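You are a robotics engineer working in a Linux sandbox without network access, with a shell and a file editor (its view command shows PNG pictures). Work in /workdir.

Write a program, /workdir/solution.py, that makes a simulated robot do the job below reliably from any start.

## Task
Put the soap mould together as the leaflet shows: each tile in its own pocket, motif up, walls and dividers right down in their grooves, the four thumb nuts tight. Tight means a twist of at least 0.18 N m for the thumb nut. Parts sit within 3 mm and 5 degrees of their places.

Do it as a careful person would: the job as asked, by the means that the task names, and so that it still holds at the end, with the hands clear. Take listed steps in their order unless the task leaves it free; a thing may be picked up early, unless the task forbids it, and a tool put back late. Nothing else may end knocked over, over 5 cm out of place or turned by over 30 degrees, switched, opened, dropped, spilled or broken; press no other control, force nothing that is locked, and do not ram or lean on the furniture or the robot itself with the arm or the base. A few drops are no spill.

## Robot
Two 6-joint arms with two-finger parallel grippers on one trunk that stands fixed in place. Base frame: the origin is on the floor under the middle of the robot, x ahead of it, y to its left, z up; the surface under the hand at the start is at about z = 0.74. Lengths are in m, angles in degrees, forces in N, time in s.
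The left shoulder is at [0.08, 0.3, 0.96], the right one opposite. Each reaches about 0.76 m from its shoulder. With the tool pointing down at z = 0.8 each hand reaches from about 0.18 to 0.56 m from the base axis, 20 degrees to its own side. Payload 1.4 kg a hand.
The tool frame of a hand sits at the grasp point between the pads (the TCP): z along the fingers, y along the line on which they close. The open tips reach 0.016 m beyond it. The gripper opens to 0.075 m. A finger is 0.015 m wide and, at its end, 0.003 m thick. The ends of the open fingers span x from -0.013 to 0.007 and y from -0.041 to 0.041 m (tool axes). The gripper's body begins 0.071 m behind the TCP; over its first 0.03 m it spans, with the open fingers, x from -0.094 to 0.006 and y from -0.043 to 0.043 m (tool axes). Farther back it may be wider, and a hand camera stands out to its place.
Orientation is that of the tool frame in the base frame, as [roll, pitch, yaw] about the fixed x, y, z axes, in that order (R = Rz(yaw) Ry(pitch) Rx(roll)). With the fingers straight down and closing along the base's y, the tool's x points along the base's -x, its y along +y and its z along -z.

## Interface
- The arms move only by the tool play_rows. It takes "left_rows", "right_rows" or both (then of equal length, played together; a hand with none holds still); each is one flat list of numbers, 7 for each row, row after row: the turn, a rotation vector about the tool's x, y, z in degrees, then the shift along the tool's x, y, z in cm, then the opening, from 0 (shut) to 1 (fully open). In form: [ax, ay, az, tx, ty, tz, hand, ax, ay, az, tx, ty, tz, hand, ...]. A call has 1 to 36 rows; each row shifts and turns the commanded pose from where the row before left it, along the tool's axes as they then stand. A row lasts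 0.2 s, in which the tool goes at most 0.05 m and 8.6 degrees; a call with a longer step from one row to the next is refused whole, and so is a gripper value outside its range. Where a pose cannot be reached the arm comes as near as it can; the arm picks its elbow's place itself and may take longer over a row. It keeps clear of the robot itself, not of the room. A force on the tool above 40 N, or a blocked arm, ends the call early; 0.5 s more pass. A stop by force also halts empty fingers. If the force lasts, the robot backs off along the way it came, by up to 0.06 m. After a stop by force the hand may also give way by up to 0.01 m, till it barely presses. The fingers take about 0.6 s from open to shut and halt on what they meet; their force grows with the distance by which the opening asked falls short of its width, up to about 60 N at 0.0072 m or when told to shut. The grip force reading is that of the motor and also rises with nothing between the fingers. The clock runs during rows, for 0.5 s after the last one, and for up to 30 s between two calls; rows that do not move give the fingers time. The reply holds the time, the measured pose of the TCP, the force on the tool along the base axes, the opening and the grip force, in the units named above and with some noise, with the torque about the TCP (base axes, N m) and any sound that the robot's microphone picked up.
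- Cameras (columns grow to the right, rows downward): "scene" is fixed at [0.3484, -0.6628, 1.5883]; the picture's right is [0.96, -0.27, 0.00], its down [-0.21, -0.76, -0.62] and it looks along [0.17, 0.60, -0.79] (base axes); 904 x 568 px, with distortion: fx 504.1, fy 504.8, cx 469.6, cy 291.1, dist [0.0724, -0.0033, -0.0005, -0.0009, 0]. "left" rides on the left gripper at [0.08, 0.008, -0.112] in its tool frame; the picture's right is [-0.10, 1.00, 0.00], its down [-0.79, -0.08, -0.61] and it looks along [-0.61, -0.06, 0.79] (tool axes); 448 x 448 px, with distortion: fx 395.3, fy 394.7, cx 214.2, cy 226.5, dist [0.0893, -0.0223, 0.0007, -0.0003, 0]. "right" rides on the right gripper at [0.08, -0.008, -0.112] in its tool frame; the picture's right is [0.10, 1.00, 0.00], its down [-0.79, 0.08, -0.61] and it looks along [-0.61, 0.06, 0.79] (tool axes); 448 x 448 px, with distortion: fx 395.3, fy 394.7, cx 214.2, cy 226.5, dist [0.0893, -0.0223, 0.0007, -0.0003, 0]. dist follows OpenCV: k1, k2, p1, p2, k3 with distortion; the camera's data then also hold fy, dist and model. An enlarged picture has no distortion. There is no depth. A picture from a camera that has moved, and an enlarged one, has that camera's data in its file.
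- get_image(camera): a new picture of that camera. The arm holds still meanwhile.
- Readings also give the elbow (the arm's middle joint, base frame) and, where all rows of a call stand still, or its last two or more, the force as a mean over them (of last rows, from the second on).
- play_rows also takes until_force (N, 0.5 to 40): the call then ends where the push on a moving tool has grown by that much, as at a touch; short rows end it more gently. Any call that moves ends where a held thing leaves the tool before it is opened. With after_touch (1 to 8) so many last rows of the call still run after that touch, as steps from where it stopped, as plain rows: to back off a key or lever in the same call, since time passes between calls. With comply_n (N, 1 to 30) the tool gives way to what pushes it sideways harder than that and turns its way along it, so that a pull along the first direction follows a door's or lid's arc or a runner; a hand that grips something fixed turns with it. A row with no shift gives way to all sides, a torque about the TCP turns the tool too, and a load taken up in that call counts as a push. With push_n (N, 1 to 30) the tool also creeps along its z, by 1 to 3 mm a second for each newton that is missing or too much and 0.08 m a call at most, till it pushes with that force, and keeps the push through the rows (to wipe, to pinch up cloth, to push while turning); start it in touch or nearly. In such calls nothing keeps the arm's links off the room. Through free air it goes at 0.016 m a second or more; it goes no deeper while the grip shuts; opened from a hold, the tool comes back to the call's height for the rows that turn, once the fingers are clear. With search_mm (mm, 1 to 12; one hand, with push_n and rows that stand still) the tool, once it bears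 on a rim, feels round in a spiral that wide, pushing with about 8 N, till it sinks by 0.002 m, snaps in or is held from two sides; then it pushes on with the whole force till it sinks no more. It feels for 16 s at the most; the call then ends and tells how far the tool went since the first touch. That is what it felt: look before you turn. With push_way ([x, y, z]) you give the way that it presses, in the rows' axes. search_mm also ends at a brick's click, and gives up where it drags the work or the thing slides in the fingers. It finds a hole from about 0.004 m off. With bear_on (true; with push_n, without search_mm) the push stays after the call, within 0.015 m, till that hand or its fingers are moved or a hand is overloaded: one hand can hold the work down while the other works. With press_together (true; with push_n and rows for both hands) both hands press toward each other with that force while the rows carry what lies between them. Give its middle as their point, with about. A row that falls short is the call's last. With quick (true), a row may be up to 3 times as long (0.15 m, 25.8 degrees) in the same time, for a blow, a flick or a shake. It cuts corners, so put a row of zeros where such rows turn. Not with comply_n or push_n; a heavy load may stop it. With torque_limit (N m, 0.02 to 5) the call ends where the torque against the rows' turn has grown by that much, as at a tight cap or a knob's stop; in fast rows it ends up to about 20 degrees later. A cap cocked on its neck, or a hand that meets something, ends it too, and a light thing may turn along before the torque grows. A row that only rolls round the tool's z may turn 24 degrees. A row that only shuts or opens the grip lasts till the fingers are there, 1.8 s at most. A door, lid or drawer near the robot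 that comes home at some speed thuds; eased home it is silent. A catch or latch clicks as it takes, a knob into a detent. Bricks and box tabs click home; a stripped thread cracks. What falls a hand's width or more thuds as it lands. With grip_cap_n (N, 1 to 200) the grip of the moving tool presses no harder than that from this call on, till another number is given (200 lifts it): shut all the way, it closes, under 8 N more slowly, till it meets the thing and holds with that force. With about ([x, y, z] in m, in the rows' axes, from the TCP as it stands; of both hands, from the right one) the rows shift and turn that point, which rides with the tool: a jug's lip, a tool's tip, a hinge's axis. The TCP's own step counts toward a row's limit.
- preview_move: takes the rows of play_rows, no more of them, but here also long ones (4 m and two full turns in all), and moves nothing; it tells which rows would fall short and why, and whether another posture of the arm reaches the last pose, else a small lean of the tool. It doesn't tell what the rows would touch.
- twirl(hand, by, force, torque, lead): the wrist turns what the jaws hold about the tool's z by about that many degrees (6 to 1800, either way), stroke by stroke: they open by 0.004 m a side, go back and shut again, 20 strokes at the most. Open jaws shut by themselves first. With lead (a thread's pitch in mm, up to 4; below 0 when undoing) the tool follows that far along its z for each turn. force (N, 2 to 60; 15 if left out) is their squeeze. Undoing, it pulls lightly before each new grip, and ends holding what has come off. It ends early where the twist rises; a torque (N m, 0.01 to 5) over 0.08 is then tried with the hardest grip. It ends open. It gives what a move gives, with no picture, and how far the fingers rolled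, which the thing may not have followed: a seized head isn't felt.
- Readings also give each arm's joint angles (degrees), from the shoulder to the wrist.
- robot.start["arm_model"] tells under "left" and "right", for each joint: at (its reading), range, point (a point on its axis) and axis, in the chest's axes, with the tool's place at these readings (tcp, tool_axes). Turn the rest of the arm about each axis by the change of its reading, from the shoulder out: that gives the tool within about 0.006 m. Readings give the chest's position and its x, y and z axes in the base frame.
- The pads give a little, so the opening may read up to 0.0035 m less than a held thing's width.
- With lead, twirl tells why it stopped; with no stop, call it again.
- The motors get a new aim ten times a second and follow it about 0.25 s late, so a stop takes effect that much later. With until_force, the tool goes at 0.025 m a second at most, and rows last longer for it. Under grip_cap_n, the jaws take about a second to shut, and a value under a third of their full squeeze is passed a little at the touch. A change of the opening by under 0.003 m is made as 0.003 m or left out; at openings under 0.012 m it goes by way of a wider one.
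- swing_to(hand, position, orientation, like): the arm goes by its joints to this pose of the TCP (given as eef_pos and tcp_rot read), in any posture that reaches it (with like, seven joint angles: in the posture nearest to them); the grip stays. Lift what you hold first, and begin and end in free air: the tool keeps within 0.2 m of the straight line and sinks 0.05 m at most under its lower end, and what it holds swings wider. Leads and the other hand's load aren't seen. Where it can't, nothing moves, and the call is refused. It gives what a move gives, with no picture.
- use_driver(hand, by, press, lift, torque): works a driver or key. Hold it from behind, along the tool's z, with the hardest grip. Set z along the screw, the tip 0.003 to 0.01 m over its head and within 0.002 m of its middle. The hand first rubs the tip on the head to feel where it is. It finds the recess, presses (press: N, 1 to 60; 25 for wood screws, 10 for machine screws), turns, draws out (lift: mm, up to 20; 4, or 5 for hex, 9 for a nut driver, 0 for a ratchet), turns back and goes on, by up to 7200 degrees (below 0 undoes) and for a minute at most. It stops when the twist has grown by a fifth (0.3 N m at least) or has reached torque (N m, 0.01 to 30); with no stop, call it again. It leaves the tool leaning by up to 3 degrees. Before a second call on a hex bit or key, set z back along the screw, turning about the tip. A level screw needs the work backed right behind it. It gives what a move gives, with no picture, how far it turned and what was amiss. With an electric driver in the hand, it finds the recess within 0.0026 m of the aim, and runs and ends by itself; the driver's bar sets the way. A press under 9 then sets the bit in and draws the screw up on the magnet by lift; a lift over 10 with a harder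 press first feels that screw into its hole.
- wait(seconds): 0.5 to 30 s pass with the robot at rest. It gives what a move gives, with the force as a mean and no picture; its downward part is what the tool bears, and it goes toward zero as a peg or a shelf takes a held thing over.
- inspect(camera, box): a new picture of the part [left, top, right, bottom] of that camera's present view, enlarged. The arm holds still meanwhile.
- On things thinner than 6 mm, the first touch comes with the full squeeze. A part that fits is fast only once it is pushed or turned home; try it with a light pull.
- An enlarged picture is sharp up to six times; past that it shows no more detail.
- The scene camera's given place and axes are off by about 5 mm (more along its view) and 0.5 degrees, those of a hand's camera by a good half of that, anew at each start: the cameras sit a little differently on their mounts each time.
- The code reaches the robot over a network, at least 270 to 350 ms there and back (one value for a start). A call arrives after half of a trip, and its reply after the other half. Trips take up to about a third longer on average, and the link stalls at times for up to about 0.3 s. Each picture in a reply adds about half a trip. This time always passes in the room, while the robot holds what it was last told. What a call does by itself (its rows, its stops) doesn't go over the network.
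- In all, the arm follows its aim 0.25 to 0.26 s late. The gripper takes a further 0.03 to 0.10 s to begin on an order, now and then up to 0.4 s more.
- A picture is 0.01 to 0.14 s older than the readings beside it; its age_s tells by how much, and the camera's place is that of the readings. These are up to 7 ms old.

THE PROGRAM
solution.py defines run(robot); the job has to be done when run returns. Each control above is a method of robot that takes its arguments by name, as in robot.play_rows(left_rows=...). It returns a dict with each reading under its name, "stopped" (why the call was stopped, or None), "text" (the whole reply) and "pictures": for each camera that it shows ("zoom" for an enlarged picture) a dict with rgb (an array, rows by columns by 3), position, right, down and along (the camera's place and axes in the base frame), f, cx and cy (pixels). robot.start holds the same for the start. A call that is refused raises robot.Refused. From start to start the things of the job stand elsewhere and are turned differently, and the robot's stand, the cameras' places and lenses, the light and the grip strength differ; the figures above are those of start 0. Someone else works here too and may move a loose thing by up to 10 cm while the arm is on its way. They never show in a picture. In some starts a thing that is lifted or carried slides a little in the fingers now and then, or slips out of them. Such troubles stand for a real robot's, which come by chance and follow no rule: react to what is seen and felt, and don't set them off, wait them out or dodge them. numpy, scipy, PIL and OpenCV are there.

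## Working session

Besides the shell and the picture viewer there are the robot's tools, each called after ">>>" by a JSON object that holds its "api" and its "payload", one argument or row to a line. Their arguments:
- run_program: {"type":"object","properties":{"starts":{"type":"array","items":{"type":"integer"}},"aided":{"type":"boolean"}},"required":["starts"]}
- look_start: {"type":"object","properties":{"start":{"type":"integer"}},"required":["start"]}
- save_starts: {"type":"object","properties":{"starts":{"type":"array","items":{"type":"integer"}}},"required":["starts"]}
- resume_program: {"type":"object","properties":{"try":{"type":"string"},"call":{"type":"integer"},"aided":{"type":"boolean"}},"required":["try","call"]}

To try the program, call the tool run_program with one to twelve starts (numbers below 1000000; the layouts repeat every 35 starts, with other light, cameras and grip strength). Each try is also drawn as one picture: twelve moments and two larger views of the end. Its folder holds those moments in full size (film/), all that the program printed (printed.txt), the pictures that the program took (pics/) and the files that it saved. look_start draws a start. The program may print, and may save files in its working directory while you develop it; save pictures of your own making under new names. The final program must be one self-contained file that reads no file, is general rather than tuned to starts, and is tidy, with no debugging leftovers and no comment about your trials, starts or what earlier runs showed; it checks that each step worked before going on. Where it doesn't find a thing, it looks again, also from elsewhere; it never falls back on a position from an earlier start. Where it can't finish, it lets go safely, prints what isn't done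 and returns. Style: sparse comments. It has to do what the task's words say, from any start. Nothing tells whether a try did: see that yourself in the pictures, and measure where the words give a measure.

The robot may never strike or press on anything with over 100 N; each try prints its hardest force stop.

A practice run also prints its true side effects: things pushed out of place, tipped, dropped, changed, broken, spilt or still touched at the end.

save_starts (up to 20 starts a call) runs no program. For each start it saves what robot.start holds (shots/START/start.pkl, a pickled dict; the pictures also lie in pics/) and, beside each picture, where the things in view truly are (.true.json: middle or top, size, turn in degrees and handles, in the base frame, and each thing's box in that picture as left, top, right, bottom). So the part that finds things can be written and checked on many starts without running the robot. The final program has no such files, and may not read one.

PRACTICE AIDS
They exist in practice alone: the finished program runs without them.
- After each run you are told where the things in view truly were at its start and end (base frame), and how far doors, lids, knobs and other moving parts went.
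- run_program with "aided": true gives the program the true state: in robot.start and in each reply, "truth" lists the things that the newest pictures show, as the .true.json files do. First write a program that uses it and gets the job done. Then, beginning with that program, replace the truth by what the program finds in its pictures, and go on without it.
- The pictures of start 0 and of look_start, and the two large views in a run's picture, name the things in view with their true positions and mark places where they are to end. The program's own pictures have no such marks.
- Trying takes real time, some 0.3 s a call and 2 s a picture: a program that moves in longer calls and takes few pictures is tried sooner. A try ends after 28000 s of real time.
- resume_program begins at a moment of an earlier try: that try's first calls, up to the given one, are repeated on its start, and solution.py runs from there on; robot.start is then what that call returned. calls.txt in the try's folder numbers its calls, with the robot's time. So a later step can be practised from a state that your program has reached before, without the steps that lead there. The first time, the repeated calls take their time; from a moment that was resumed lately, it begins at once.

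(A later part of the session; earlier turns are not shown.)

```bash
cd /workdir && cat src/30_arm.py; cat dev/debug.py dev/main.py dev/o.py dev/stress.py dev/ed.py
```

```text
# ---------------------------------------------------------------- the arms

LIMITS = np.array([(-148, 173), (-88, 118), (2, 175), (-88, 88), (2, 178), (-118, 118)]) * DEG
STRAIGHTEST, ELBOW_PLAY = 26 * DEG, 8.5 * DEG
SLACK = np.array([0.7, 0.6, 0.8, 1.2, 1.6, 1.5]) * DEG
WIDEST = 0.075


class Trouble(Exception):
    """A step did not work."""


def camera_pose(picture):
    return pose(np.c_[picture['right'], picture['down'], picture['along']], picture['position'])


def hand_things(T, opening):
    return [Thing('hand', T)] + [Thing('finger', T @ np.diag([1, side, 1, 1]) @ shift(y=opening / 2)) for side in (1, -1)]


class Arm:
    """The readings' kinematics, and a calibrated copy of them that tells where the tool truly is."""

    def __init__(self, name):
        self.name, self.side = name, 1 if name == 'left' else -1
        s = self.side
        self.foot = np.array([0.06, 0.3 * s, 0.96])
        self.pivots = self.foot + [(0, 0, 0), (0.02, 0, 0), (0.02, 0, 0.264), (-0.04, 0, 0.509), (-0.04, 0, 0.583),
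                                   (-0.04, 0, 0.583), (0.004, -0.1663 * s, 0.583)]
        self.axes = np.array([(0, 0, -s), (0, 1, 0), (0, 1, 0), (0, 1, 0), (-s, 0, 0), (0, 1, 0)], float)
        self.home = pose(np.array([(1, 0, 0), (0, 0, -s), (0, s, 0)]), self.pivots[6])
        self.screws = np.zeros((6, 4, 4))
        for screw, axis, pivot in zip(self.screws, self.axes, self.pivots):
            screw[:3, :3], screw[:3, 3] = np.cross(np.eye(3), axis), np.cross(pivot, axis)
        along = unit(np.array([-0.6092, -0.0596 * s, 0.7908]))
        right = unit(np.cross(along, UP))
        self.tool = Node(np.eye(4))
        self.camera = Node(pose(np.c_[right, np.cross(along, right), along], (0.08, 0.0078 * s, -0.112)), self.tool)
        self.q = self.read = self.aim = self.aimed = self.opening = self.held = self.way = self.width = None
        self.asked, self.tries = WIDEST, 0
        self.forget()

    def forget(self):
        self.sightings, self.flaws, self.doubt, self.fix = [], np.zeros(48), np.eye(48), np.eye(4)
        self.links = self.flawed_links(self.flaws)

    def flawed_links(self, flaws):
        """Each link is a little out of shape, and each joint reads off."""
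        twists = flaws[:42].reshape(7, 6) * np.vstack([spread(10, 0.4), [spread(0.8, 0.15)] * 5, spread(1.5, 0.3)])
        twists[:6, 3:] += self.axes * (flaws[42:] * (0.7, 0.7, 1, 3, 2, 2) * DEG)[:, None]
        twists[:2, 4] += np.array([-0.7, 0.8]) * DEG
        return [shift(*p) @ from_twist(x) @ shift(*-p) for p, x in zip(self.pivots, twists)]

    def forward(self, q, links=None):
        q = np.asarray(q)[..., None, None]
        T = np.eye(4)
        for i, screw in enumerate(self.screws):
            if links:
                T = T @ links[i]
            T = T @ (np.eye(4) + np.sin(q[..., i, :, :]) * screw + (1 - np.cos(q[..., i, :, :])) * screw @ screw)
        return (T @ links[6] if links else T) @ self.home

    def limbs(self, q):
        T, parts = np.eye(4), []
        for kind, screw, angle in zip((None, 'upper arm', 'forearm', 'wrist'), self.screws, self.true_posture(q, self.links)):
            T = T @ (np.eye(4) + np.sin(angle) * screw + (1 - np.cos(angle)) * screw @ screw)
            parts += [Thing(kind, T @ shift(*self.foot))] if kind else []
        return parts

    def body(self):
        return self.limbs(self.q) + hand_things(self.tool.T, self.opening)

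    def backward(self, T):
        x, z = T[..., :3, 0], T[..., :3, 2]
        wrist = T[..., :3, 3] - 0.1663 * z - 0.044 * x - self.foot
        out = unit(wrist * (1, 1, 0))
        dot = lambda a, b: (a * b).sum(-1)
        pitch = np.arctan2(dot(z, out), z[..., 2]) % (2 * np.pi)
        level = out * np.cos(pitch)[..., None] - UP * np.sin(pitch)[..., None]
        r, h = dot(wrist, out) - 0.02 - 0.074 * np.sin(pitch), wrist[..., 2] - 0.074 * np.cos(pitch)
        upper, fore = 0.264, np.hypot(0.06, 0.245)
        bend = np.arccos(np.clip((r * r + h * h - upper ** 2 - fore ** 2) / (2 * upper * fore), -1, 1))
        q2 = np.arctan2(r, h) - np.arctan2(fore * np.sin(bend), upper + fore * np.cos(bend))
        q3 = bend + np.arctan2(0.06, 0.245)
        return np.stack([-self.side * np.arctan2(out[..., 1], out[..., 0]), q2, q3, pitch - q2 - q3,
                         np.arccos(np.clip(-self.side * dot(z, np.cross(UP, out)), -1, 1)),
                         -self.side * np.arctan2(dot(np.cross(level, x), z), dot(level, x))], -1)

    def true_posture(self, q, links):
        """The wrist sags, and the elbow is never farther from its reading than its play."""
        sagged, pitch = np.array(q), np.sum(q[..., 1:4], -1)
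        sagged[..., 3] += 0.8 * DEG * np.sin(pitch)
        sagged[..., 4] -= 0.5 * DEG * np.cos(pitch) * np.cos(q[..., 4])
        true = self.backward(self.forward(sagged, links))
        excess = np.clip(true[..., 2], q[..., 2] - ELBOW_PLAY, q[..., 2] + ELBOW_PLAY) - true[..., 2]
        return true + excess[..., None] * (0, -0.49, 1, -0.51, 0, 0)

    def truly(self, q):
        return self.fix @ self.forward(self.true_posture(q, self.links))

    def solve(self, T):
        """The joint readings at which the tool truly has this pose (or these poses)."""
        q = true = self.backward(inverse(self.fix) @ np.asarray(T))
        for _ in range(5):
            q = q + wrap(true - self.true_posture(q, self.links))
        q[..., 2] = np.where(true[..., 2] < STRAIGHTEST - ELBOW_PLAY, 0, q[..., 2])
        return q

    def ease(self, q):
        """How far the posture is from the nearest joint limit and from the stretched arm."""
        return np.minimum(np.minimum(q - LIMITS[:, 0], LIMITS[:, 1] - q).min(-1) - 2 * DEG, q[..., 2] - STRAIGHTEST)

    def pivoted(self):
        """How far the part in the hand has turned between the pads."""
        return gap(self.held.T @ self.way.grasp, np.eye(4))[1]

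    def take(self, read):
        self.read = read
        self.tool.T = self.truly(self.q) @ inverse(self.forward(self.q)) @ read

    def keep_fix(self):
        """Keeps what a fit has made of the tool's pose as a correction for the moves nearby."""
        fitted = self.tool.T
        self.fix = np.eye(4)
        self.take(self.read)
        self.fix, self.tool.T = fitted @ inverse(self.tool.T), fitted

    def linearise(self, q):
        """The camera's pose, and how it changes with the flaws."""
        C = self.forward(self.true_posture(q, self.links)) @ self.camera.T
        back = inverse(C)
        D = np.array([back @ self.forward(self.true_posture(q, self.flawed_links(self.flaws + step))) @ self.camera.T
                      for step in 1e-3 * np.eye(48)])
        return C, np.moveaxis(np.concatenate([D[..., :3, 3], D[..., (2, 0, 1), (1, 2, 0)]], -1), 0, -1) / 1e-3

    def camera_doubt(self, q):
        J = self.linearise(q)[1]
        return J @ self.doubt @ np.swapaxes(J, -1, -2) + np.diag(spread(0.8, 0.15) ** 2)

    def learn(self, camera, covariance):
        """Takes the camera's fitted pose as a sighting, and fits the flaws to all sightings."""
        seen = camera @ inverse(self.read @ self.camera.T) @ self.forward(self.q) @ self.camera.T
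        self.sightings.append((self.q, seen, inverse(np.linalg.cholesky(covariance + np.diag(spread(0.6, 0.12) ** 2)))))
        qs, seen, whiten = map(np.array, zip(*self.sightings))
        for _ in range(2):
            C, J = self.linearise(qs)
            r = np.einsum('nij,nj->ni', whiten, [to_twist(D) for D in inverse(C) @ seen])
            w = 1 / np.sqrt(1 + (r * r).mean(1) / 9) if _ else np.ones(len(r))
            J, r = (w[:, None, None] * whiten @ J).reshape(-1, 48), (w[:, None] * r).ravel()
            self.doubt = inverse(J.T @ J + np.eye(48))
            self.flaws = self.flaws + self.doubt @ (J.T @ r - self.flaws)
            self.links = self.flawed_links(self.flaws)
        self.take(self.read)


class Rig:
    """Talks to the robot."""

    def __init__(self, robot):
        self.robot = robot
        self.left, self.right = self.arms = Arm('left'), Arm('right')
        self.scene = Node(camera_pose(robot.start['pictures']['scene']))
        self.update(robot.start)

    def other(self, arm):
        return self.arms[arm is self.left]

    def update(self, reply):
        self.reply = reply
        for arm in self.arms:
            roll, pitch, yaw = np.array(reply[arm.name + '_tcp_rot']) * DEG
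            arm.q = np.delete(reply[arm.name + '_joint angles'], 2) * DEG
            arm.take(pose(turn((0, 0, yaw)) @ turn((0, pitch, 0)) @ turn((roll, 0, 0)), reply[arm.name + '_eef_pos']))
            arm.opening = reply[arm.name + '_opening']
            arm.aim = arm.read
        return reply

    def play(self, paths, **options):
        """Plays paths of poses, given as the readings would have them, and tells why they were stopped, if so."""
        paths = {arm: line(arm.aim, path[0], 0.04, 8 * DEG) + list(path[1:]) for arm, path in paths.items()}
        count = max(map(len, paths.values()))
        for first in range(0, count, 36):
            rows, aims = {}, {}
            for arm, path in paths.items():
                poses = [arm.aim] + [path[min(i, len(path) - 1)] for i in range(first, min(first + 36, count))]
                steps = np.array([to_twist(inverse(a) @ b) for a, b in zip(poses, poses[1:])])
                table = np.c_[steps[:, 3:] / DEG, steps[:, :3] * 100, np.full(len(steps), arm.asked / WIDEST)]
                rows[arm.name + '_rows'], aims[arm] = np.round(table, 5).ravel().tolist(), poses[-1]
            stopped = self.update(self.robot.play_rows(**rows, **options))['stopped']
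            if 'meet the other arm' in self.reply['text']:
                raise Trouble("the arms are in each other's way")
            for arm, aim in aims.items():
                arm.aimed = arm.read if stopped else aim
            for arm in self.arms:
                if arm.held and arm.opening < 0.6 * arm.width:
                    raise Trouble(f'the {arm.held.name} slipped out of the fingers')
            if stopped:
                return stopped
            for arm in aims if first + 36 < count else ():
                arm.aim = arm.aimed

    def rows_through(self, arm, postures, step):
        """Poses for a way through these postures, straight in the joints' space."""
        path, last = [], arm.q
        for q in postures:
            fine = arm.forward(np.linspace(last, q, 9))
            lengths = [max(np.array(gap(a, b)) / (step, step * 7.5 * DEG / 0.04)) for a, b in zip(fine, fine[1:])]
            path += list(arm.forward(np.linspace(last, q, int(8 * max(lengths)) + 2)[1:]))
            last = q
        return path

    def rows_along(self, arm, poses, step):
        """Poses for a way that is truly straight between these poses."""
        path = [arm.tool.T]
        for T in poses:
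            path += line(path[-1], T, step)
        return self.reachable(arm, path[1:])

    def reachable(self, arm, poses):
        """True poses as the readings would have them."""
        postures = arm.solve(poses)
        if arm.ease(postures).min() < -6 * DEG:
            raise Trouble(f'the {arm.name} arm cannot reach there')
        return list(arm.forward(postures))

    def follow(self, paths, **options):
        stopped = self.play(paths, **options)
        if stopped:
            raise Trouble(stopped)

    def move(self, arm, *poses, step=0.02, **options):
        self.follow({arm: self.rows_along(arm, poses, step)}, **options)

    def settle(self, arm, T, within=0.7 * MM, lever=0.05, tries=3):
        """Corrects the tool's pose till it is that near, for points as far from it as the lever."""
        for _ in range(tries):
            offset, angle = gap(arm.tool.T, T)
            if np.hypot(offset, angle * lever) < within:
                break
            self.move(arm, T)

    def way_in(self, arm, T):
        """Poses that lead up and come down to this one from the same side in every joint, so that friction and play act alike."""
        q, above = arm.solve([T, raised(T, 0.01)])
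        way = (above - q) * (0, 1, 1, 1, 0, 0)
        way = np.where(way < 0, -1, 1) * np.clip(abs(way), SLACK, 4 * DEG)
        clear = [raised(arm.aim, T[2, 3] - arm.tool.T[2, 3] + 0.004)] * int(arm.tool.T[2, 3] < T[2, 3])
        return clear + line(clear[0] if clear else arm.aim, arm.forward(q + way), 0.02) + list(arm.forward(q + np.outer((1, 0.5, 0), way)))

    def trim(self, arm, share, touching):
        """Lets the next move make up for only a share of the last one's error and, after a touch, hardly press any harder."""
        arm.aim = between(arm.aimed, arm.read, share)
        arm.aim[2, 3] = min(arm.read[2, 3], arm.aimed[2, 3] + (0.001 if touching else np.inf))

    def grip(self, widths, **options):
        for arm, width in widths.items():
            arm.asked = float(np.clip(width, 0, WIDEST))
        self.play({arm: [arm.read] * (3 if arm.asked == 0 else 1) for arm in widths}, **options)

    def picture(self, camera, box=None):
        if box is None:
            return self.robot.get_image(camera=camera)['pictures'][camera]
        return self.robot.inspect(camera=camera, box=[int(round(b)) for b in box])['pictures']['zoom']

    def look(self, arm, box=None):
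        return View(self.picture(arm.name, box), arm.camera, self.other(arm).body()).mask_gripper(arm.opening)


# ======== development only
import pickle, time, os, traceback
np.set_printoptions(precision=2, suppress=True, linewidth=170)
DBG = dict(calls=0, fits=0, t0=time.time())
def say(*a): print(f"[{DBG['calls']} {time.time()-DBG['t0']:.0f}s]", *a, flush=True)
def tw(T): return to_twist(T)*[1e3,1e3,1e3,57.3,57.3,57.3]
class Tap:
    def __init__(s, robot): s._r=robot; s.start=robot.start; s.Refused=robot.Refused; s.truth={}
    def __getattr__(s, name):
        def call(**k):
            r=getattr(s._r,name)(**k); DBG['calls']+=1
            if r.get('stopped'): say('STOPPED',name,r['stopped'])
            if name=='play_rows':
                L=[l for l in r['text'].split('\n') if l.strip() and not l.startswith(('left_','right_','chest','truth','t:'))]
                key=''.join(c for c in ' '.join(L) if not c.isdigit() and c not in '.-')
                DBG.setdefault('texts',{}); DBG['texts'][key]=DBG['texts'].get(key,0)+1
                if DBG['texts'][key]<=2 or any(w in key for w in('short','sound','thud','clear')): say('TEXT',L)
            if 'truth' in r: DBG['truth']=r['truth']
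            return r
        return call
def overlay(view,edges):
    im=view.rgb[...,::-1].copy()
    for e in edges:
        if e.view is not view: continue
        for u,c,o in zip(e.uv,e.clear,e.offset):
            x,y=np.round(u).astype(int)
            if x>=0 and y>=0: im[y:y+2,x:x+2]=(255,0,255) if c>.2 and abs(o)<1 else (255,255,0)
    return im
_refine=Fit.refine
def refine(self,*a,**k):
    _refine(self,*a,**k)
    import sys
    who=sys._getframe(1).f_code.co_name
    if who in DBG.get('quiet',()): return self
    DBG['fits']+=1; os.makedirs('fits',exist_ok=True)
    cv2.imwrite(f"fits/{DBG['calls']:04d}_{who}.jpg",np.hstack([cv2.resize(overlay(v,self.edges),None,fx=448/v.rgb.shape[0],fy=448/v.rgb.shape[0]) for v in self.views]))
    moved={n:tw(inverse(self.start[n])@n.T) for n in self.priors}
    main=[t for t in self.things if t in self.priors and (t.parent is None or not isinstance(t.parent,Thing))][:3]
    say(' fit',who,'%.2f/%d'%self.support(),'|'.join(f"{t.name} %.2f/%d {moved[t].round(1)}"%self.support(t) for t in main),*[moved[n].round(1) for n in moved if not isinstance(n,Thing)])
    return self
Fit.refine=refine
_play=Rig.play
def play(self,paths,**o):
    r=_play(self,paths,**o)
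    if 'torque_limit' in o or o.get('grip_cap_n')==12:
        for arm in paths: say('  twist',*o.values(),self.reply[arm.name+'_moment'],'w %.1f'%(arm.opening*1e3),self.reply[arm.name+'_finger_force'])
    if 'push_n' in o or DBG.get('verbose'):
        for arm,p in paths.items(): say('  play',arm.name,len(p),'pos',arm.tool.T[:3,3]*1e3,'off',(arm.read[:3,3]-p[-1][:3,3])*1e3,(rotvec(arm.read[:3,:3]@p[-1][:3,:3].T)/DEG).round(1),'F',self.reply[arm.name+'_ft_force'],'w %.1f'%(arm.opening*1e3))
    return r
Rig.play=play
def truth_things(truth):
    out=[]
    for t in truth:
        n=t['name']; kind={'mould base':'base','clamp bar':'bar','thumb nut':'nut'}.get(n,'tile' if 'tile' in n else n)
        out.append(Thing(kind,flat(*t['centre'][:2],t['foot_top_z'][0],(t['yaw']+90*(kind=='tile'))*DEG),n.split()[0] if kind=='tile' else kind))
    return out
def checkpoint(job):
    r=job.rig.robot; job.rig.robot=None; rep=job.rig.reply; job.rig.reply=None
    os.makedirs('ck',exist_ok=True); open(f"ck/{DBG['calls']}.pkl",'wb').write(dumps(job)); job.rig.robot=r; job.rig.reply=rep
import io
class _P(pickle.Pickler):
    def persistent_id(s,o):
        if isinstance(o,type) and o.__name__ in globals() and globals()[o.__name__] is o: return ('c',o.__name__)
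        if isinstance(o,Shape): return ('s',[k for k,v in SHAPES.items() if v is o][0])
    def reducer_override(s,o):
        if not isinstance(o,type) and type(o).__name__ in globals() and globals()[type(o).__name__] is type(o) and hasattr(o,'__dict__'):
            import copyreg; return copyreg._reconstructor,(type(o),object,None),o.__dict__
        return NotImplemented
class _U(pickle.Unpickler):
    def persistent_load(s,p): return globals()[p[1]] if p[0]=='c' else SHAPES[p[1]]
def dumps(o): b=io.BytesIO(); _P(b).dump(o); return b.getvalue()
def restore(path,robot):
    job=_U(open(path,'rb')).load(); job.rig.robot=robot
    for t in [job.base,job.rack]+job.parts: t.__dict__.setdefault('fallen',0)
    DBG['calls']=int(os.path.basename(path)[:-4])
    DECK.T = shift(*np.mean([apply(arm.links[0], arm.foot) - arm.foot for arm in job.rig.arms], 0)[:2], TABLE)
    if robot is not None and 'left_eef_pos' in robot.start: job.rig.update(robot.start)
    return job

def resume(robot):
    import glob
    t=robot.start['t'] if 't' in robot.start else float(robot.start['text'].split('t: ')[1].split()[0])
    if t==0: return None
    best=[]
    for f in glob.glob('/workdir/runs/*/ck/*.pkl'):
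        n=int(os.path.basename(f)[:-4]); c=os.path.dirname(f)+'/../calls.txt'
        if not os.path.exists(c): continue
        for l in open(c):
            w=l.split()
            if w and w[0]==str(n) and abs(float(w[1])-t)<0.06: best.append(f)
    f=sorted(best)[-1]; job=restore(f,robot); say('resumed',f); return job
# ======== dev main
import resource, sys, builtins
DBG['quiet']=('examine','find_mount')
def xy(T): return '(%.3f,%.3f,%.3f,%.0f)'%(T[0,3],T[1,3],T[2,3],yaw_of(T)/DEG)
def show(a):
    if isinstance(a,Arm): return a.name
    if isinstance(a,Thing): return a.name+xy(a.world)
    if isinstance(a,Slot): return 'slot '+a.name
    if isinstance(a,Plan): return f'{a.arm.name} {show(a.part)} cost {a.cost:.1f} lean {a.lean/DEG:.0f} tilt {np.arccos(-a.grasp[2,2])/DEG:.0f} at {a.grasp[0,3]*1e3:.0f} open {a.opening*1e3:.0f}'
    if isinstance(a,np.ndarray) and a.shape==(4,4): return xy(a)
    return ''
def logged(name):
    f=getattr(Job,name)
    def g(self,*a,**k):
        say('>',name,*map(show,a))
        try: return f(self,*a,**k)
        except Trouble as e:
            if not hasattr(e,'told'): e.told=1; say('!! in',name,e)
            raise
    setattr(Job,name,g)
for _n in 'spot_base calibrate search pick put_down hand_over place tighten slide drag_base arrange recover lose return_rack bring stand_up scrutinise draw_near'.split(): logged(_n)
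_misfit=Job.misfit
def misfit(self,part,where):
    m=_misfit(self,part,where); s='misfit %s'%tw(inverse(self.base.world@where)@part.world).round(1)
    if s!=DBG.get('last') and m[0]<0.03: say('  ',s,'xy %.1f z %.1f..%.1f'%tuple(np.array(m)*1e3))
    DBG['last']=s; return m
Job.misfit=misfit
_search=Job.search
def search(self,*a,**k):
    before=set(self.things); _search(self,*a,**k); say('  found',*[show(t) for t in self.things if t not in before],'LOST',[t.name for t in self.lost()])
Job.search=search
_advance=Job.advance
class Stop(BaseException): pass
def advance(self):
    checkpoint(self)
    if DBG.get('until') and DBG['until'](self) or time.time()-DBG['t0']>DBG.get('limit',1e9): raise Stop
    return _advance(self)
Job.advance=advance
def run(robot):
    robot=Tap(robot); job=resume(robot) or Job(robot)
    try: job.work()
    except Stop: say('stop')
    except Exception: traceback.print_exc(file=sys.stdout)
    say('END',sum(s.done for s in job.slots),'done; MB',resource.getrusage(0).ru_maxrss//1024,'cpu %.0f'%time.process_time())
    print(' '*2100+'.')
DBG['limit']=7000
# ======== dev only: lets parts go during their first swing, to exercise the recovery
SR=np.random.default_rng()
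DROP={'tile':0.1,'long wall':0.35,'end wall':0.35,'long divider':0.5,'cross divider':0.5,'bar':0.2,'nut':0.15}
_pick=Job.pick
def pick(self,way):
    _pick(self,way); p=way.part
    DBG['drop']=not p.__dict__.get('dropped') and SR.random()<DROP[p.kind]
    if DBG['drop']: p.dropped=1
Job.pick=pick
_swing=Job.swing
def swing(self,arm,T,opening=None):
    DBG['swinging']=arm.held is not None
    try: _swing(self,arm,T,opening)
    finally: DBG['swinging']=False
Job.swing=swing
_play3=Rig.play
def play(self,paths,**o):
    if DBG.get('drop') and DBG.get('swinging'):
        DBG['drop']=False; (arm,path),=paths.items(); n=int(SR.integers(3,7))
        poses=[arm.aim]+(line(arm.aim,path[0],0.04,8*DEG)+list(path[1:]))[:n]
        steps=np.array([to_twist(inverse(a)@b) for a,b in zip(poses,poses[1:])]); g=np.zeros(len(steps)); g[-2:]=min((arm.width+0.008)/WIDEST,1)
        self.update(self.robot.play_rows(**{arm.name+'_rows':np.round(np.c_[steps[:,3:]/DEG,steps[:,:3]*100,g],5).ravel().tolist()}))
        say('DROPPED',arm.held.name,xy(arm.held.world))
        _play3(self,{arm:[arm.read]*4}); raise Trouble('test drop did not fall')
    return _play3(self,paths,**o)
Job.pick=pick; Rig.play=play
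def sub(f,a,b):
    import glob
    f=glob.glob(f'/workdir/src/{f}*')[0] if '/' not in f else f
    s=open(f).read(); assert s.count(a)==1,(f,a[:60],s.count(a)); open(f,'w').write(s.replace(a,b))
```

```bash
cd /workdir && sed -n 272,296p src/40_plan.py; cat src/50_find.py
```

```text
    @functools.lru_cache(maxsize=None)
    def take(l, g):
        options = []
        for spare in np.array([0.018, 0.011, 0.006]) if not offered else ():
            opening = min(widths[g] + spare + 0.02 * abs(leans[l]), WIDEST)
            cloud = hand_points(opening)
            if clearance(poses[l, g], hand_points(opening + 0.02), [lying], table=False) < 0.001 or clearance(poses[l, g], cloud, []) < 0:
                break
            options.append((min(clearance(poses[l, g], cloud, others, table=False), spare / 2 - 0.0005), opening))
            if options[-1][0] > 0.005:
                break
        return (1, min(widths[g] + 0.022, WIDEST)) if offered else max(options, default=(-1, 0))

    @functools.lru_cache(maxsize=None)
    def give(k, g):
        cloud = hand_points(widths[g] + 0.003)
        return 1 if goals is None else clearance(ends[k, g], cloud, others, table=False) * (clearance(ends[k, g], cloud, []) > -0.0005)

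    for k, l, g in zip(*np.unravel_index(np.argsort(total, None)[:np.isfinite(total).sum()], total.shape)):
        room, opening = take(l, g)
        if room > 0.0003 and give(k, g) > 0:
            crowding = (max(0.005 - room, 0) / 0.002) ** 2 + (max(0.003 - give(k, g), 0) / 0.0015) ** 2
            yield Plan(arm, part, lying.world[:3, :3], grasps[g], leans[l], widths[g], opening, goals and goals[k],
                       total[k, l, g], total[k, l, g] + crowding)
# ---------------------------------------------------------------- finding things anywhere on the table

# Logarithms of red and of blue over green.
WOOD, DARK_WOOD, WHITE = [(0.11, -0.22)], [(0.32, -0.3)], [(0, -0.02)]
COLOURS = {'base': WOOD, 'long wall': WOOD, 'end wall': WOOD, 'long divider': WHITE, 'cross divider': WHITE,
           'bar': DARK_WOOD, 'rack': DARK_WOOD, 'nut': [(0.24, -0.76)], 'stripe': [(0.75, 0)],
           'tile': [(0.21, 0.07), (0.2, 0.39), (-0.34, 0.25), (-0.74, 0.02), (0.03, -0.45), (0.37, -0.53)]}
SLOT_PLAY = spread((3, 0.7, 0), (3, 0, 0))
HUES = {'pink': -15, 'orange': 29, 'yellow': 56, 'teal': 179, 'blue': 208, 'purple': 265}


def likeness(rgb, kind):
    """How well pixels match the colour of a kind of thing, paler or deeper as the light may make it."""
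    tone, palest, match = np.log(rgb + np.float32(8)), np.interp(rgb.max(-1), (200, 255), (0.75, 0.45)), 0
    chroma = tone[..., ::2] - tone[..., 1:2]
    for wanted in np.array(COLOURS[kind], np.float32):
        depth = np.clip(chroma @ wanted / (wanted @ wanted), palest, 1.5)
        miss = ((chroma - depth[..., None] * wanted) ** 2).sum(-1) / (0.2 if kind == 'nut' else 0.1) ** 2
        match = np.maximum(match, 1 / (1 + miss) ** 2)
    return np.where(rgb.min(-1) > 225, np.maximum(match, 0.4), match) * (rgb.max(-1) > 35)


def brass(view):
    """The middles of the patches that have the nuts' colour."""
    _, _, stats, middles = cv2.connectedComponentsWithStats((likeness(cv2.blur(view.rgb, (3, 3)), 'nut') > 0.3) * view.free)
    return middles[1:][stats[1:, 4] > 20]


class Face:
    """The outline of a part's face and points inside it, in the frame at its middle."""

    def __init__(self, kind, a, b):
        if kind == 'nut':
            self.outline = np.array([(a / 2 * np.cos(k), b / 2 * np.sin(k)) for k in np.arange(21) * np.pi / 10])
        else:
            ring = rectangle(a, b)
            self.outline = np.vstack([np.linspace(p, q, int(np.hypot(*np.subtract(p, q)) ** 0.5 * 30) + 2)[:-1]
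                                      for p, q in zip(ring, ring[1:] + ring[:1])] + ring[:1])
        self.kind, self.inner = kind, self.outline[::2] * (0.94 if kind == 'base' else 0.65)

    def rate(self, view, frames, blur=2.0):
        """How much of the outline and colour the picture shows at each of these frames, and the share of it that is in view."""
        placed = lambda points: points @ np.swapaxes(frames[:, :3, :2], 1, 2) + frames[:, None, :3, 3]
        edge, share = view.trace(placed(self.outline), blur)
        uv = view.project(placed(self.inner))
        seen = view.inside(uv)
        colour = (likeness(view.rgb[view.nearest(uv)], self.kind) * seen).sum(1) / np.maximum(seen.sum(1), 1)
        return np.array([edge * colour, share]) * (((view.camera.world - frames)[:, :3, 3] * frames[:, :3, 2]).sum(1) > 0)


class Rest(Face):
    """A way in which a part can lie level, by the turn that takes it there and its height over the table."""

    def __init__(self, kind, angles=(0, 0, 0), height=0.0):
        R, size = turn(np.array(angles) * DEG), SHAPES[kind].size
        self.size = abs(R) @ size
        self.top = TABLE + height + self.size[2]
        self.T = pose(R, -UP * self.size[2] / 2 - R[:, 2] * size[2] / 2)
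        super().__init__(kind, *self.size[:2])

    def guesses(self, view):
        """Frames of the top face that would explain something in the picture."""
        if self.kind == 'nut':
            spots = (view.on_plane(brass(view), self.top - 0.002)[:, None] + grid(*[(-0.004, 0.004)] * 2, step=0.002)).reshape(-1, 2) @ (1, 1j)
            ways = 1 + 0 * spots
        else:
            ends = view.on_plane(np.vstack([view.lines, view.lines[:, ::-1]]), self.top) @ (1, 1j)
            length, rows = abs(ends[:, 1] - ends[:, 0]), []
            for (a, b), across in ((self.size[:2], 1), (self.size[1::-1], 1j)):
                k = (length > 0.2 * a) & (length < a + 0.008) & (a > 0.03)
                along = (ends[k, 1] - ends[k, 0]) / length[k]
                rows += [(ends[k, 0] + along * complex(a, side * b) / 2, along * across) for side in (1, -1)]
            spots, ways = np.concatenate(rows, 1)
        k = (spots.real > 0.17) & (np.hypot(spots.real - 0.06, abs(spots.imag) - 0.3) < 0.88)
        level = lambda z, height: np.c_[z.real, z.imag, height + 0 * z.real]
        return frames_of(level(ways[k], 0), level(1j * ways[k], 0), level(spots[k], self.top))


def frames_of(x, y, origins):
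    frames = np.tile(np.eye(4), (len(x), 1, 1))
    frames[:, :3] = np.stack([x, y, np.cross(x, y), origins], -1)
    return frames


def likeliest(found, count):
    """The best of these rated poses that are not much alike."""
    best, ends = [], np.array([(0.07, 0, 0.02, 1), (-0.07, 0, 0.02, 1)]).T
    for value, T in found:
        if value < 0.08 or len(best) == count:
            break
        if not any(min(abs(T @ ends - other @ ends[:, ::k]).max() for k in (1, -1)) < 0.008 for other in best):
            best.append(T)
    return best


def candidates(views, rests, count):
    """The likeliest poses of a thing that lies level."""
    found = []
    for rest in rests:
        frames = [np.zeros((0, 4, 4))]
        for view in views:
            guesses = rest.guesses(view)
            value, share = rest.rate(view, guesses)
            frames.append(guesses[np.argsort(-value / (share + 0.3))[:60]])
        frames = np.vstack(frames)
        value, share = sum((rest.rate(view, frames) for view in views), np.zeros((2, len(frames))))
        found += zip(value / (share + 0.7), frames @ rest.T)
    return likeliest(sorted(found, key=lambda option: -option[0]), count)


def room_at(points, things):
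    return np.min([box_distance(apply(inverse(t.world), points), t.shape.boxes) for t in [DECK, *things]], 0)


def edges_in_space(views, kind, known):
    """The ends of straight edges that border on a kind's colour in two views and belong to nothing known; the clearest first."""
    fans, edges, longest = [], [np.zeros((0, 2, 3))], SHAPES[kind].size[0]
    for view in views:
        middle, way = view.lines.mean(1), view.lines[:, 1] - view.lines[:, 0]
        beside = view.nearest(np.array([middle + side * unit(way)[:, ::-1] * (3, -3) for side in (1, -1)]))
        lines = view.lines[(likeness(view.rgb[beside], kind).max(0) > 0.25) & (np.hypot(*way.T) > 0.3 * longest * view.f[0] / 0.5)]
        fans.append((view.camera.world[:3, 3], view.rays(lines)))
    for (eye, rays), (other_eye, other_rays) in itertools.permutations(fans, 2):
        normals = np.cross(other_rays[:, 0], other_rays[:, 1])
        ends = eye + rays[:, None] * (normals @ (other_eye - eye) / (rays @ normals.T + 1e-12)).swapaxes(1, 2)[..., None]
        sides = (np.cross(other_rays, (ends.mean(2) - other_eye)[:, :, None]) * normals[:, None]).sum(-1)
        length = np.linalg.norm(ends[:, :, 1] - ends[:, :, 0], axis=-1)
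        good = (sides[..., 0] > 0) & (sides[..., 1] < 0) & (length > 0.3 * longest) & (length < longest + 0.008)
        edges.append(ends[good & (abs(ends[..., 2] - TABLE - 0.065) < 0.068).all(-1)])
    edges = np.vstack(edges)
    chains = np.linspace(edges[:, 0], edges[:, 1], 9, axis=1)
    value, share = np.sum([view.trace(chains, 2.0) for view in views], 0)
    order = np.argsort(-value / (share + 0.7) * np.linalg.norm(edges[:, 1] - edges[:, 0], axis=1) ** 0.5)
    order = order[np.sort(np.unique(np.round(edges[order].reshape(-1, 6) / 0.006), axis=0, return_index=True)[1])][:1500]
    return edges[order[room_at(chains[order, ::4].reshape(-1, 3), known).reshape(-1, 3).max(1) > 0.003]]


def tilted_candidates(views, kind, known, count):
    """The likeliest poses of a part that may lean on other things, found by swinging its broad face about each edge."""
    size, rolls, found = SHAPES[kind].size, np.arange(0, 360, 6) * DEG, []
    wide = 1 + int(size[2] > size[1])
    face, into = Face(kind, size[0], size[wide]), shift(z=-size[3 - wide] / 2) @ pose(turn((np.pi / 2 * (wide - 1), 0, 0))) @ shift(z=-size[2] / 2)
    for ends in edges_in_space(views, kind, known)[:60]:
        along = unit(ends[1] - ends[0])
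        level = unit(np.cross(UP, along))
        across = np.outer(np.cos(rolls), level) + np.outer(np.sin(rolls), np.cross(along, level))
        frames = np.vstack([frames_of(along + 0 * across, side * across, middle + across * size[wide] / 2) for side in (1, -1)
                            for middle in (ends[0] + along * size[0] / 2, ends[1] - along * size[0] / 2)])
        frames = frames[(frames[:, 2, 2] > -0.2) & (frames[:, 2, 3] > TABLE)]
        value, share = sum((face.rate(view, frames, 4.0) for view in views), np.zeros((2, len(frames))))
        found += sorted(zip(value / (share + 0.7), frames @ into), key=lambda option: -option[0])[:4]
    found.sort(key=lambda option: -option[0])
    poses = likeliest((option for option in found if not any(overlap(Thing(kind, option[1]), t, 0.3) for t in known)), count)
    return [T if T[2, 2] > 0 else flipped(Thing(kind, T), 0) for T in poses]


def brass_spots(views, known, count):
    """Poses on the table or on other things at which the views show most of the nuts' colour."""
    spots = np.vstack([np.c_[view.on_plane(middles, z + 0.011), np.full(len(middles), z)]
                       for view in views for middles in [brass(view)] for z in TABLE + np.arange(0, 0.085, 0.004)])
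    spots = spots[((spots[:, 2] == TABLE) | (room_at(spots - UP * 0.003, known) < 0)) & (room_at(spots + UP * 0.01, known) > 0.006)]
    ball, best = np.vstack([np.eye(3), -np.eye(3)]) * 0.005 + UP * 0.011, []
    for value, spot in sorted(((shade(views, spot + ball, 'nut', known), spot) for spot in spots), key=lambda option: -option[0]):
        if value > 0.2 and len(best) < count and all(gap(T, shift(*spot))[0] > 0.02 for T in best):
            best.append(shift(*spot))
    return best


def sliding(thing, mm, degrees):
    """A prior for a thing that may have slid and turned; one that lies on others may also have tilted."""
    loose = 0.0 if grounded(thing) else 0.6
    s = spread((mm, mm, loose * mm), (loose * degrees, loose * degrees, degrees))
    return (np.kron(np.eye(2), thing.world[:3, :3].T) * s)[:, s > 0]


def grounded(thing):
    F = stance(thing)[0]
    return abs(F[2, 3] - TABLE) < 0.003 and F[2, 2] > 0.997


def inner_points(thing):
    middle = thing.shape.hull[0].mean(1)
    return apply(thing.world, middle + (PART_POINTS[thing.kind][:, :3] - middle) * np.maximum(1 - 0.008 / thing.shape.size, 0))


def overlap(a, b, share=0.06):
    return gap(a.world, b.world)[0] < 0.3 and (box_distance(apply(inverse(b.world), inner_points(a)), b.shape.boxes) < 0.001).mean() > share


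def possible(thing, others):
    """Whether a thing could lie like that: on the table or on another, but neither in it nor right over its like."""
    if any(overlap(thing, t) or t.kind == thing.kind and abs(planar(t.world)[0] - planar(thing.world)[0]) < 0.015 for t in others):
        return False
    return grounded(thing) or clearance(raised(thing.world, -0.005), PART_POINTS[thing.kind], others, table=False) < 0


def surface(thing):
    """A ring of points on whichever face is uppermost."""
    W, size, k = thing.world, thing.shape.size, np.arange(24) * np.pi / 12
    if thing.kind == 'nut' and not upright(thing):
        return apply(W, NUT_HEAD + 0.007 * np.c_[np.cos(k), np.sin(k), 0 * k])
    axis = abs(W[2, :3]).argmax()
    ring = np.roll(np.c_[np.full(24, 0.5 * np.sign(W[2, axis])), 0.35 * np.cos(k), 0.35 * np.sin(k)], axis, 1)
    return apply(W, ring * size + UP * size[2] / 2) + UP * 0.0005


def showing(view, points, things):
    uv = view.project(points)
    return uv[view.inside(uv) & in_sight(view.camera.world[:3, 3], points, [*things, *view.screens])]


def colours_at(views, points, things):
    pixels = [view.rgb[view.nearest(showing(view, points, things))] for view in views]
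    return np.vstack([np.zeros((0, 3))] + pixels)


def shade(views, points, kind, things=()):
    """How well the points match a kind's colour where the views show them."""
    return np.r_[0, likeness(colours_at(views, points, things), kind)].mean()


def tint(views, tile, things):
    """A complex number whose angle is the tile's hue. The sides count too, since glare may wash out the top."""
    size = tile.shape.size
    faces = [grid(*[(side * (size[a] / 2 + 0.0005),) * 2 if a == axis else (-0.3 * size[a], 0.3 * size[a]) for a in range(3)], step=0.007)
             for axis in range(3) for side in (1, -1)]
    rgb = colours_at(views, apply(tile.world, np.vstack(faces) + UP * size[2] / 2), [tile, *things])
    return (rgb @ np.exp(2j * np.pi / 3 * np.arange(3)) * np.where(rgb.max(1) < 245, 1, 0.1)).sum()


def best_views(views, thing, count=4):
    points = surface(thing)
    worth = [len(showing(v, points, [])) * v.f[0] / np.linalg.norm(v.camera.world[:3, 3] - points.mean(0)) for v in views]
    return [views[i] for i in np.argsort(worth)[::-1][:count] if worth[i] > 0]


def examine(views, thing, prior, others, riders=(), closely=True):
    """Fits a thing to the views that show it best, each of which may be a little off, and tells how well they bear it out."""
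    views = best_views(views, thing)
    cameras = {view.camera: view.doubt for view in views}
    play = {t: SLOT_PLAY for t in riders if closely and thing.kind == 'rack'}
    fit = Fit(views, [thing, *riders], {thing: prior, **cameras, **play}, others, spacing=4)
    fit.search([thing, *cameras] if len(views) == 1 else [thing], count=800)
    for node in [*cameras, *play] if closely else ():
        fit.search([node], count=300)
    support, points = fit.refine((4.0, 3.0, 2.0, 1.5)).support()
    for camera in cameras:
        camera.T = fit.start[camera]
    return support * points / (points + 3)


def shift_along(views, thing, others):
    """Moves a long part along itself to where its ends and notches match best."""
    start, steps, scores = thing.T, np.arange(-5, 5)[:, None], {}
    for middle in np.arange(-100, 101, 10) if thing.shape.size[0] > 0.15 > thing.shape.size[1] else ():
        thing.T = start @ shift(middle * MM)
        edges = [Edges(view, [thing], others, 4) for view in views]
        values = sum(e.locate({thing: np.eye(6, 1) * MM}).score(steps, 2.0) for e in edges if len(e.owner)) + 0 * steps[:, 0]
        scores.update(zip(middle + steps[:, 0], values))
    best = max(scores, key=lambda d: scores[d] * (1.08 if abs(d) < 5 else 1), default=0)
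    thing.T = start @ shift(best * MM * (abs(best) >= 5))
    return abs(best) >= 5


def flipped(thing, axis):
    return thing.T @ about(UP * thing.shape.size[2] / 2, np.eye(3)[axis] * np.pi)


def orient(views, thing, prior, others, axis):
    """Like examine, but also tries the thing the other way round."""
    options = []
    for T in (thing.T, flipped(thing, axis)):
        thing.T = T
        value = examine(views, thing, prior, others)
        stripe = apply(thing.world, grid((-0.04, 0.04), (-0.098, -0.096), (0.0201, 0.0201), step=0.004))
        options.append((value + (shade(views, stripe, 'stripe', others) if thing.kind == 'base' else 0), value, thing.T))
    _, value, thing.T = max(options, key=lambda option: option[0])
    return value


def tumble(views, nut, others, closely=False):
    """Like examine, but tries a nut in all the ways in which it can lie."""
    F, options = stance(nut)[0], []
    for incline, yaw in [(0, 0), (180, 0), *itertools.product((48, 90), range(0, 360, 30))]:
        nut.T = F @ flat(0, 0, 0, yaw * DEG) @ nut_rest(incline * DEG)
        options.append((examine(views, nut, sliding(nut, 2.5, 8 if incline % 180 else 1), others, closely=closely), nut.T))
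    value, nut.T = max(options, key=lambda option: option[0])
    return value


def find_base(views, base, riders, known):
    """Moves the base to its likeliest place, and tells how well the views bear that out."""
    before, poses, options = base.T, candidates(views, [Rest('base')], 6), []
    if riders:
        walls = candidates(views, [Rest('long wall', height=PLATE * MM)], 4)
        poses += [before] + [T @ shift(y=side * STUDS[0][1] * MM, z=-PLATE * MM) for T in walls for side in (1, -1)]
    for T in poses:
        base.T = T @ flat(0, 0, 0, np.pi * (T[:3, 0] @ before[:3, 0] < 0))
        options.append((examine(views, base, on_table(3, 2), known, riders, False), base.T))
    value, base.T = max(options, key=lambda option: option[0], default=(0, before))
    if riders:
        return examine(views, base, on_table(1.5, 1), known, riders)
    return orient(views, base, on_table(1.5, 1), known, 2) if value > 0.4 else 0


def find_rack(views, rack, dividers, known, missing):
    """Finds the rack with these dividers in it, of which so many may be missing; gives what it found."""
    def trial(T, order, slots, closely):
        rack.T = T
        riders = [Thing(t.kind, shift(y=y, z=0.006), parent=rack) for t, y in zip(order, slots)]
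        return examine(views, rack, on_table((6, 2), 1.5), known, riders, closely), rack.T, slots, zip(order, riders)

    poses = candidates(views, [Rest('rack')], 3)
    for T in candidates(views, [Rest(t.kind, height=0.006) for t in dividers[:2]], 6):
        poses += [T @ shift(y=-y, z=-0.006) for y in RACK_SLOTS]
    fillings = [slots for count in range(len(dividers) + 1)[-1 - missing:] for slots in itertools.combinations(RACK_SLOTS, count)]
    options = [trial(T, dividers, slots, False) for T in poses if not any(overlap(Thing('rack', T), t) for t in known) for slots in fillings]
    if not options:
        return []
    _, T, slots, _ = max(options, key=lambda option: option[0])
    orders = {tuple(t.kind for t in order): order for order in itertools.permutations(dividers, len(slots))}
    value, rack.T, _, riders = max((trial(T, order, slots, True) for order in orders.values()), key=lambda option: option[0])
    found, riders = [rack] if value > 0.65 - 0.07 * missing else [], dict(riders)
    for divider, rider in riders.items() if found else ():
        if not missing:
            divider.T = rider.world
        if not missing or find_at(views, divider, rider.world, SLOT_PLAY, known + [rack] + [t for t in riders.values() if t is not rider]):
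            found.append(divider)
    return found


def find_at(views, part, T, prior, known):
    """Moves a part to about this pose if the views show it there, and tells whether they do."""
    trial = Thing(part.kind, T)
    value = examine(views, trial, prior, known)
    found = bool(value > 0.64 and shade(best_views(views, trial), surface(trial), part.kind, known) > 0.25 and possible(trial, known))
    part.T = trial.T if found else part.T
    return found


def detect(views, wanted, known, fallen=False):
    """Moves the wanted things to where the views show them, and gives those that they do show."""
    found, before = [], {t: t.T for t in wanted}
    for kind in dict.fromkeys(t.kind for t in wanted):
        group, options, rolled = [t for t in wanted if t.kind == kind], [], fallen and kind == 'nut'
        if rolled:
            poses = brass_spots(views, known + found, len(group) + 2)
        else:
            poses = candidates(views, [Rest(kind, (angle, 0, 0)) for angle in (0, 90)[:1 + fallen]], len(group) * (3 + 2 * fallen) + 3)
            poses += tilted_candidates(views, kind, known + found, 3 * len(group) + 3) if fallen else []
        for T in poses:
            trial = Thing(kind, T)
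            if rolled or not any(overlap(trial, t, 0.3) for t in known + found):
                prior = sliding(trial, 3 + fallen, 2 + fallen)
                value = tumble(views, trial, known + found) if rolled else examine(views, trial, prior, known + found, closely=False)
                if shade(best_views(views, trial), surface(trial), kind, known + found) > 0.25:
                    options.append((value + 0.05 * grounded(trial), trial))
        for value, trial in sorted(options, key=lambda option: -option[0]):
            if value > 0.5 - 0.08 * rolled and group and possible(trial, known + found):
                found.append(min(group, key=lambda t: gap(t.T, trial.T)[0]))
                group.remove(found[-1])
                found[-1].T = trial.T
    for thing in list(found):
        others, prior = [t for t in known + found if t is not thing], sliding(thing, 1.5, 1)
        shift_along(best_views(views, thing), thing, others)
        axis = 2 if 'wall' in thing.kind else 0 if fallen and 'divider' in thing.kind else None
        value = examine(views, thing, prior, others) if axis is None else orient(views, thing, prior, others, axis)
        if value < (0.56 - 0.08 * fallen if thing.kind == 'nut' else 0.66) or not possible(thing, others):
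            found.remove(thing)
            thing.T = before[thing]
        elif 'wall' in thing.kind and not upright(thing) and thing.T[:3, 0] @ before[thing][:3, 0] < 0:
            thing.T = flipped(thing, 1)
    return found
```

```bash
cd /workdir && grep -h "is not where it was" runs/04*/printed.txt | sed 's/.*the \(.*\) is not.*/\1/' | sort | uniq -c; cat dev/q12.py dev/q16.py; cat dev/lg.sh; sed -n 1,129p src/00_geometry.py
```

```text
     12 bar
      4 base
     38 cross divider
      2 end wall
     10 long divider
      2 mould
     16 nut
      6 orange
      4 purple
     18 rack
      2 teal
      6 yellow
from ck import *
import core
job=restore.__globals__['_U'](open('/tmp/lean.pkl','rb')).load()
job.outline=border([Thing('nut',shift(c.real,c.imag,TABLE)) for c in job.outline])
cd=[t for t in job.parts if t.kind=='cross divider']; t=cd[1]
for hook in (1,-1,0):
    t0=time.time()
    r=slide_plan(job.rig.left,t,[],hook,job.things,job.outline,lambda m,tu:0*m.real); print(hook,r and (r[0],(r[2]@t.world-t.world)[:3,3],(t.world@r[1])[:3,2:].T.round(3),[b.name for b in r[3]]),time.time()-t0)
class Done(Exception): pass
def slide(arm,thing,touch,move,hook): print('slide',arm.name,xy(thing.world),(thing.world@touch)[:3,2:].T.round(3),(move@thing.world)[:3,3]-thing.world[:3,3],yaw_of(move)/DEG,hook); raise Done
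job.slide=slide; job.pick=lambda w: print('pick',w.part.name,w.cost)
def put_down(arm,goal): print('put',xy(goal))
job.put_down=put_down
job.hand_over=lambda *a: print('handover',a[0].cost,a[1].cost)
t0=time.time()
try: job.fill(job.due())
except Done: pass
print(time.time()-t0)
from ck import *
job=ck('042',115,486); print(DECK.T[:3,3]); arm=job.rig.right
for t in job.loose():
    if t.kind!='tile': continue
    grasps,cost=grasps_of('tile',7,False); P=t.world@grasps
    q=arm.solve(np.array([P,raised(P,HOVER)])); ease=arm.ease(q).min(0); od=off_deck(P,0); od2=off_deck(arm.forward(q[0]),-0.004)
    print(t.name,xy(t.world),'ease ok',(ease>0).sum(),'deck',od.sum(),od2.sum(),'all',((ease>0)&od&od2).sum(), plan(arm,t,job.things))
    i=np.argsort(-ease)[:4]; print((ease[i]/DEG).round(),(q[0,i]/DEG).round(),od[i],od2[i],(arm.forward(q[0,i])-P[i])[:,:3,3]*1e3)
    r=slide_plan(arm,t,[],0,job.things,job.outline,lambda m,tu: awkwardness([arm],t.kind,planar(t.world)[0]+m,yaw_of(t.world)+tu,.47)); print(r)
print([(t.name,xy(t.world)) for t in job.loose() if t.world[1,3]<0])
#!/bin/bash
# lg.sh run start from to [grep -v pattern]
awk -v a=$3 -v b=$4 '{n=substr($1,2)+0} /^\[/&&n>=a&&n<=b' /workdir/runs/$1_start$2/printed.txt | grep -v "${5:-zzzz}" | sed 's/  */ /g; s/\[ /[/g; s/-0\. /0 /g; s/0\. /0 /g' | cut -c1-${W:-170}
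"""Assembles the soap mould with two soft arms, guided by edge models fitted to the cameras' pictures."""
import functools
import itertools
import math

import cv2
import numpy as np

MM = 0.001
DEG = np.pi / 180
TABLE = 0.74
UP = np.array([0.0, 0.0, 1.0])
RNG = np.random.default_rng(0)


# ---------------------------------------------------------------- poses

def turn(vector):
    return cv2.Rodrigues(np.asarray(vector, float))[0]


def rotvec(R):
    w = np.array([R[2, 1] - R[1, 2], R[0, 2] - R[2, 0], R[1, 0] - R[0, 1]]) / 2
    sine, cosine = np.linalg.norm(w), (np.trace(R) - 1) / 2
    if sine > 1e-6:
        return w / sine * np.arctan2(sine, cosine)
    return w if cosine > 0 else cv2.Rodrigues(np.ascontiguousarray(R))[0].ravel()


def pose(R=None, p=(0, 0, 0)):
    T = np.eye(4)
    if R is not None:
        T[:3, :3] = R
    T[:3, 3] = p
    return T


def shift(x=0.0, y=0.0, z=0.0):
    return pose(None, (x, y, z))


def raised(T, height):
    return shift(z=height) @ T


def flat(x, y, z, yaw):
    return pose(turn((0, 0, yaw)), (x, y, z))


inverse = np.linalg.inv


def apply(T, points):
    return np.asarray(points, float) @ T[:3, :3].T + T[:3, 3]


def from_twist(x):
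    return pose(turn(x[3:]), x[:3])


def to_twist(T):
    return np.r_[T[:3, 3], rotvec(T[:3, :3])]


def about(point, vector):
    R = turn(vector)
    return pose(R, point - R @ point)


def yaw_of(T):
    return np.arctan2(T[1, 0], T[0, 0])


def wrap(angle, period=2 * np.pi):
    return (angle + period / 2) % period - period / 2


def unit(v):
    return v / (np.linalg.norm(v, axis=-1, keepdims=True) + 1e-12)


def between(A, B, share):
    return pose(A[:3, :3] @ turn(share * rotvec(A[:3, :3].T @ B[:3, :3])), A[:3, 3] + share * (B[:3, 3] - A[:3, 3]))


def line(A, B, step, angle=6 * DEG):
    """Evenly spaced poses after A, up to B."""
    count = int(max(np.array(gap(A, B)) / (step, angle))) + 1
    return [between(A, B, (i + 1) / count) for i in range(count)]


def downward(yaw, tilt=0.0, p=(0, 0, 0)):
    """A tool that points down, its camera looking towards yaw; tilt swings the fingers that way."""
    return pose(turn((0, 0, yaw)) @ turn((0, -tilt, 0)) @ np.diag([-1.0, 1.0, -1.0]), p)


def gap(A, B):
    D = inverse(A) @ B
    return np.linalg.norm(D[:3, 3]), np.linalg.norm(rotvec(D[:3, :3]))


def spread(xyz, degrees):
    """Standard deviations of a pose, from millimetres and degrees."""
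    return np.r_[np.ones(3) * xyz * MM, np.ones(3) * degrees * DEG]


def on_table(xy, degrees):
    return spread(np.r_[np.ones(2) * xy, 0], (0, 0, degrees))


class Node:
    """A frame whose pose is given relative to a parent frame."""

    def __init__(self, T, parent=None):
        self.T, self.parent = T, parent

    @property
    def world(self):
        return self.T if self.parent is None else self.parent.world @ self.T

    def chain(self):
        return [self] + (self.parent.chain() if self.parent else [])

    def attach(self, parent):
        W = self.world
        self.parent = parent
        self.T = W if parent is None else inverse(parent.world) @ W
```

```bash
cd /workdir && grep "rack is not where it was" runs/04*/printed.txt | grep '!!' | cut -c1-120; for f in $(grep -l "rack is not where it was" runs/04*/printed.txt); do echo $f; grep -E "found.*rack\(|> lose rack" $f | sed 's/\(\[[0-9]* \).*\(rack([^)]*)\).*/\1 \2/' | head -8; done
```

```text
runs/040_start84/printed.txt:[534 954s] !! in slide the rack is not where it was
runs/040_start96/printed.txt:[1482 2683s] !! in slide the rack is not where it was
runs/040_start99/printed.txt:[576 1045s] !! in slide the rack is not where it was
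runs/041_start73/printed.txt:[527 826s] !! in slide the rack is not where it was
runs/042_start110/printed.txt:[964 1783s] !! in slide the rack is not where it was
runs/042_start110/printed.txt:[989 1821s] !! in slide the rack is not where it was
runs/042_start110/printed.txt:[1006 1846s] !! in slide the rack is not where it was
runs/042_start110/printed.txt:[1023 1871s] !! in slide the rack is not where it was
runs/042_start114/printed.txt:[499 922s] !! in slide the rack is not where it was
runs/040_start84/printed.txt
[68  rack(0.637,0.329,0.740,-59)
[534  rack(0.551,0.309,0.740,-60)
[541  rack(0.568,0.301,0.740,139)
runs/040_start96/printed.txt
[58  rack(0.639,0.295,0.740,-87)
[1482  rack(0.507,0.343,0.740,-76)
runs/040_start99/printed.txt
[59  rack(0.681,0.151,0.740,-84)
[576  rack(0.494,0.192,0.740,-93)
[627  rack(0.504,0.190,0.740,91)
runs/041_start73/printed.txt
[58  rack(0.651,0.187,0.740,-94)
[527  rack(0.489,0.192,0.740,-94)
[534  rack(0.498,0.183,0.740,-112)
runs/042_start110/printed.txt
[57  rack(0.590,0.220,0.740,-108)
[707  rack(0.532,0.244,0.740,-108)
[722  rack(0.542,0.151,0.740,-143)
[833  rack(0.553,0.152,0.740,-143)
[964  rack(0.588,0.228,0.740,-108)
[971  rack(0.587,0.213,0.740,54)
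[989  rack(0.583,0.214,0.740,70)
[996  rack(0.587,0.219,0.740,-127)
runs/042_start114/printed.txt
[67  rack(0.551,0.186,0.740,-98)
[499  rack(0.416,0.184,0.740,-98)
[506  rack(0.431,0.176,0.740,-109)
```

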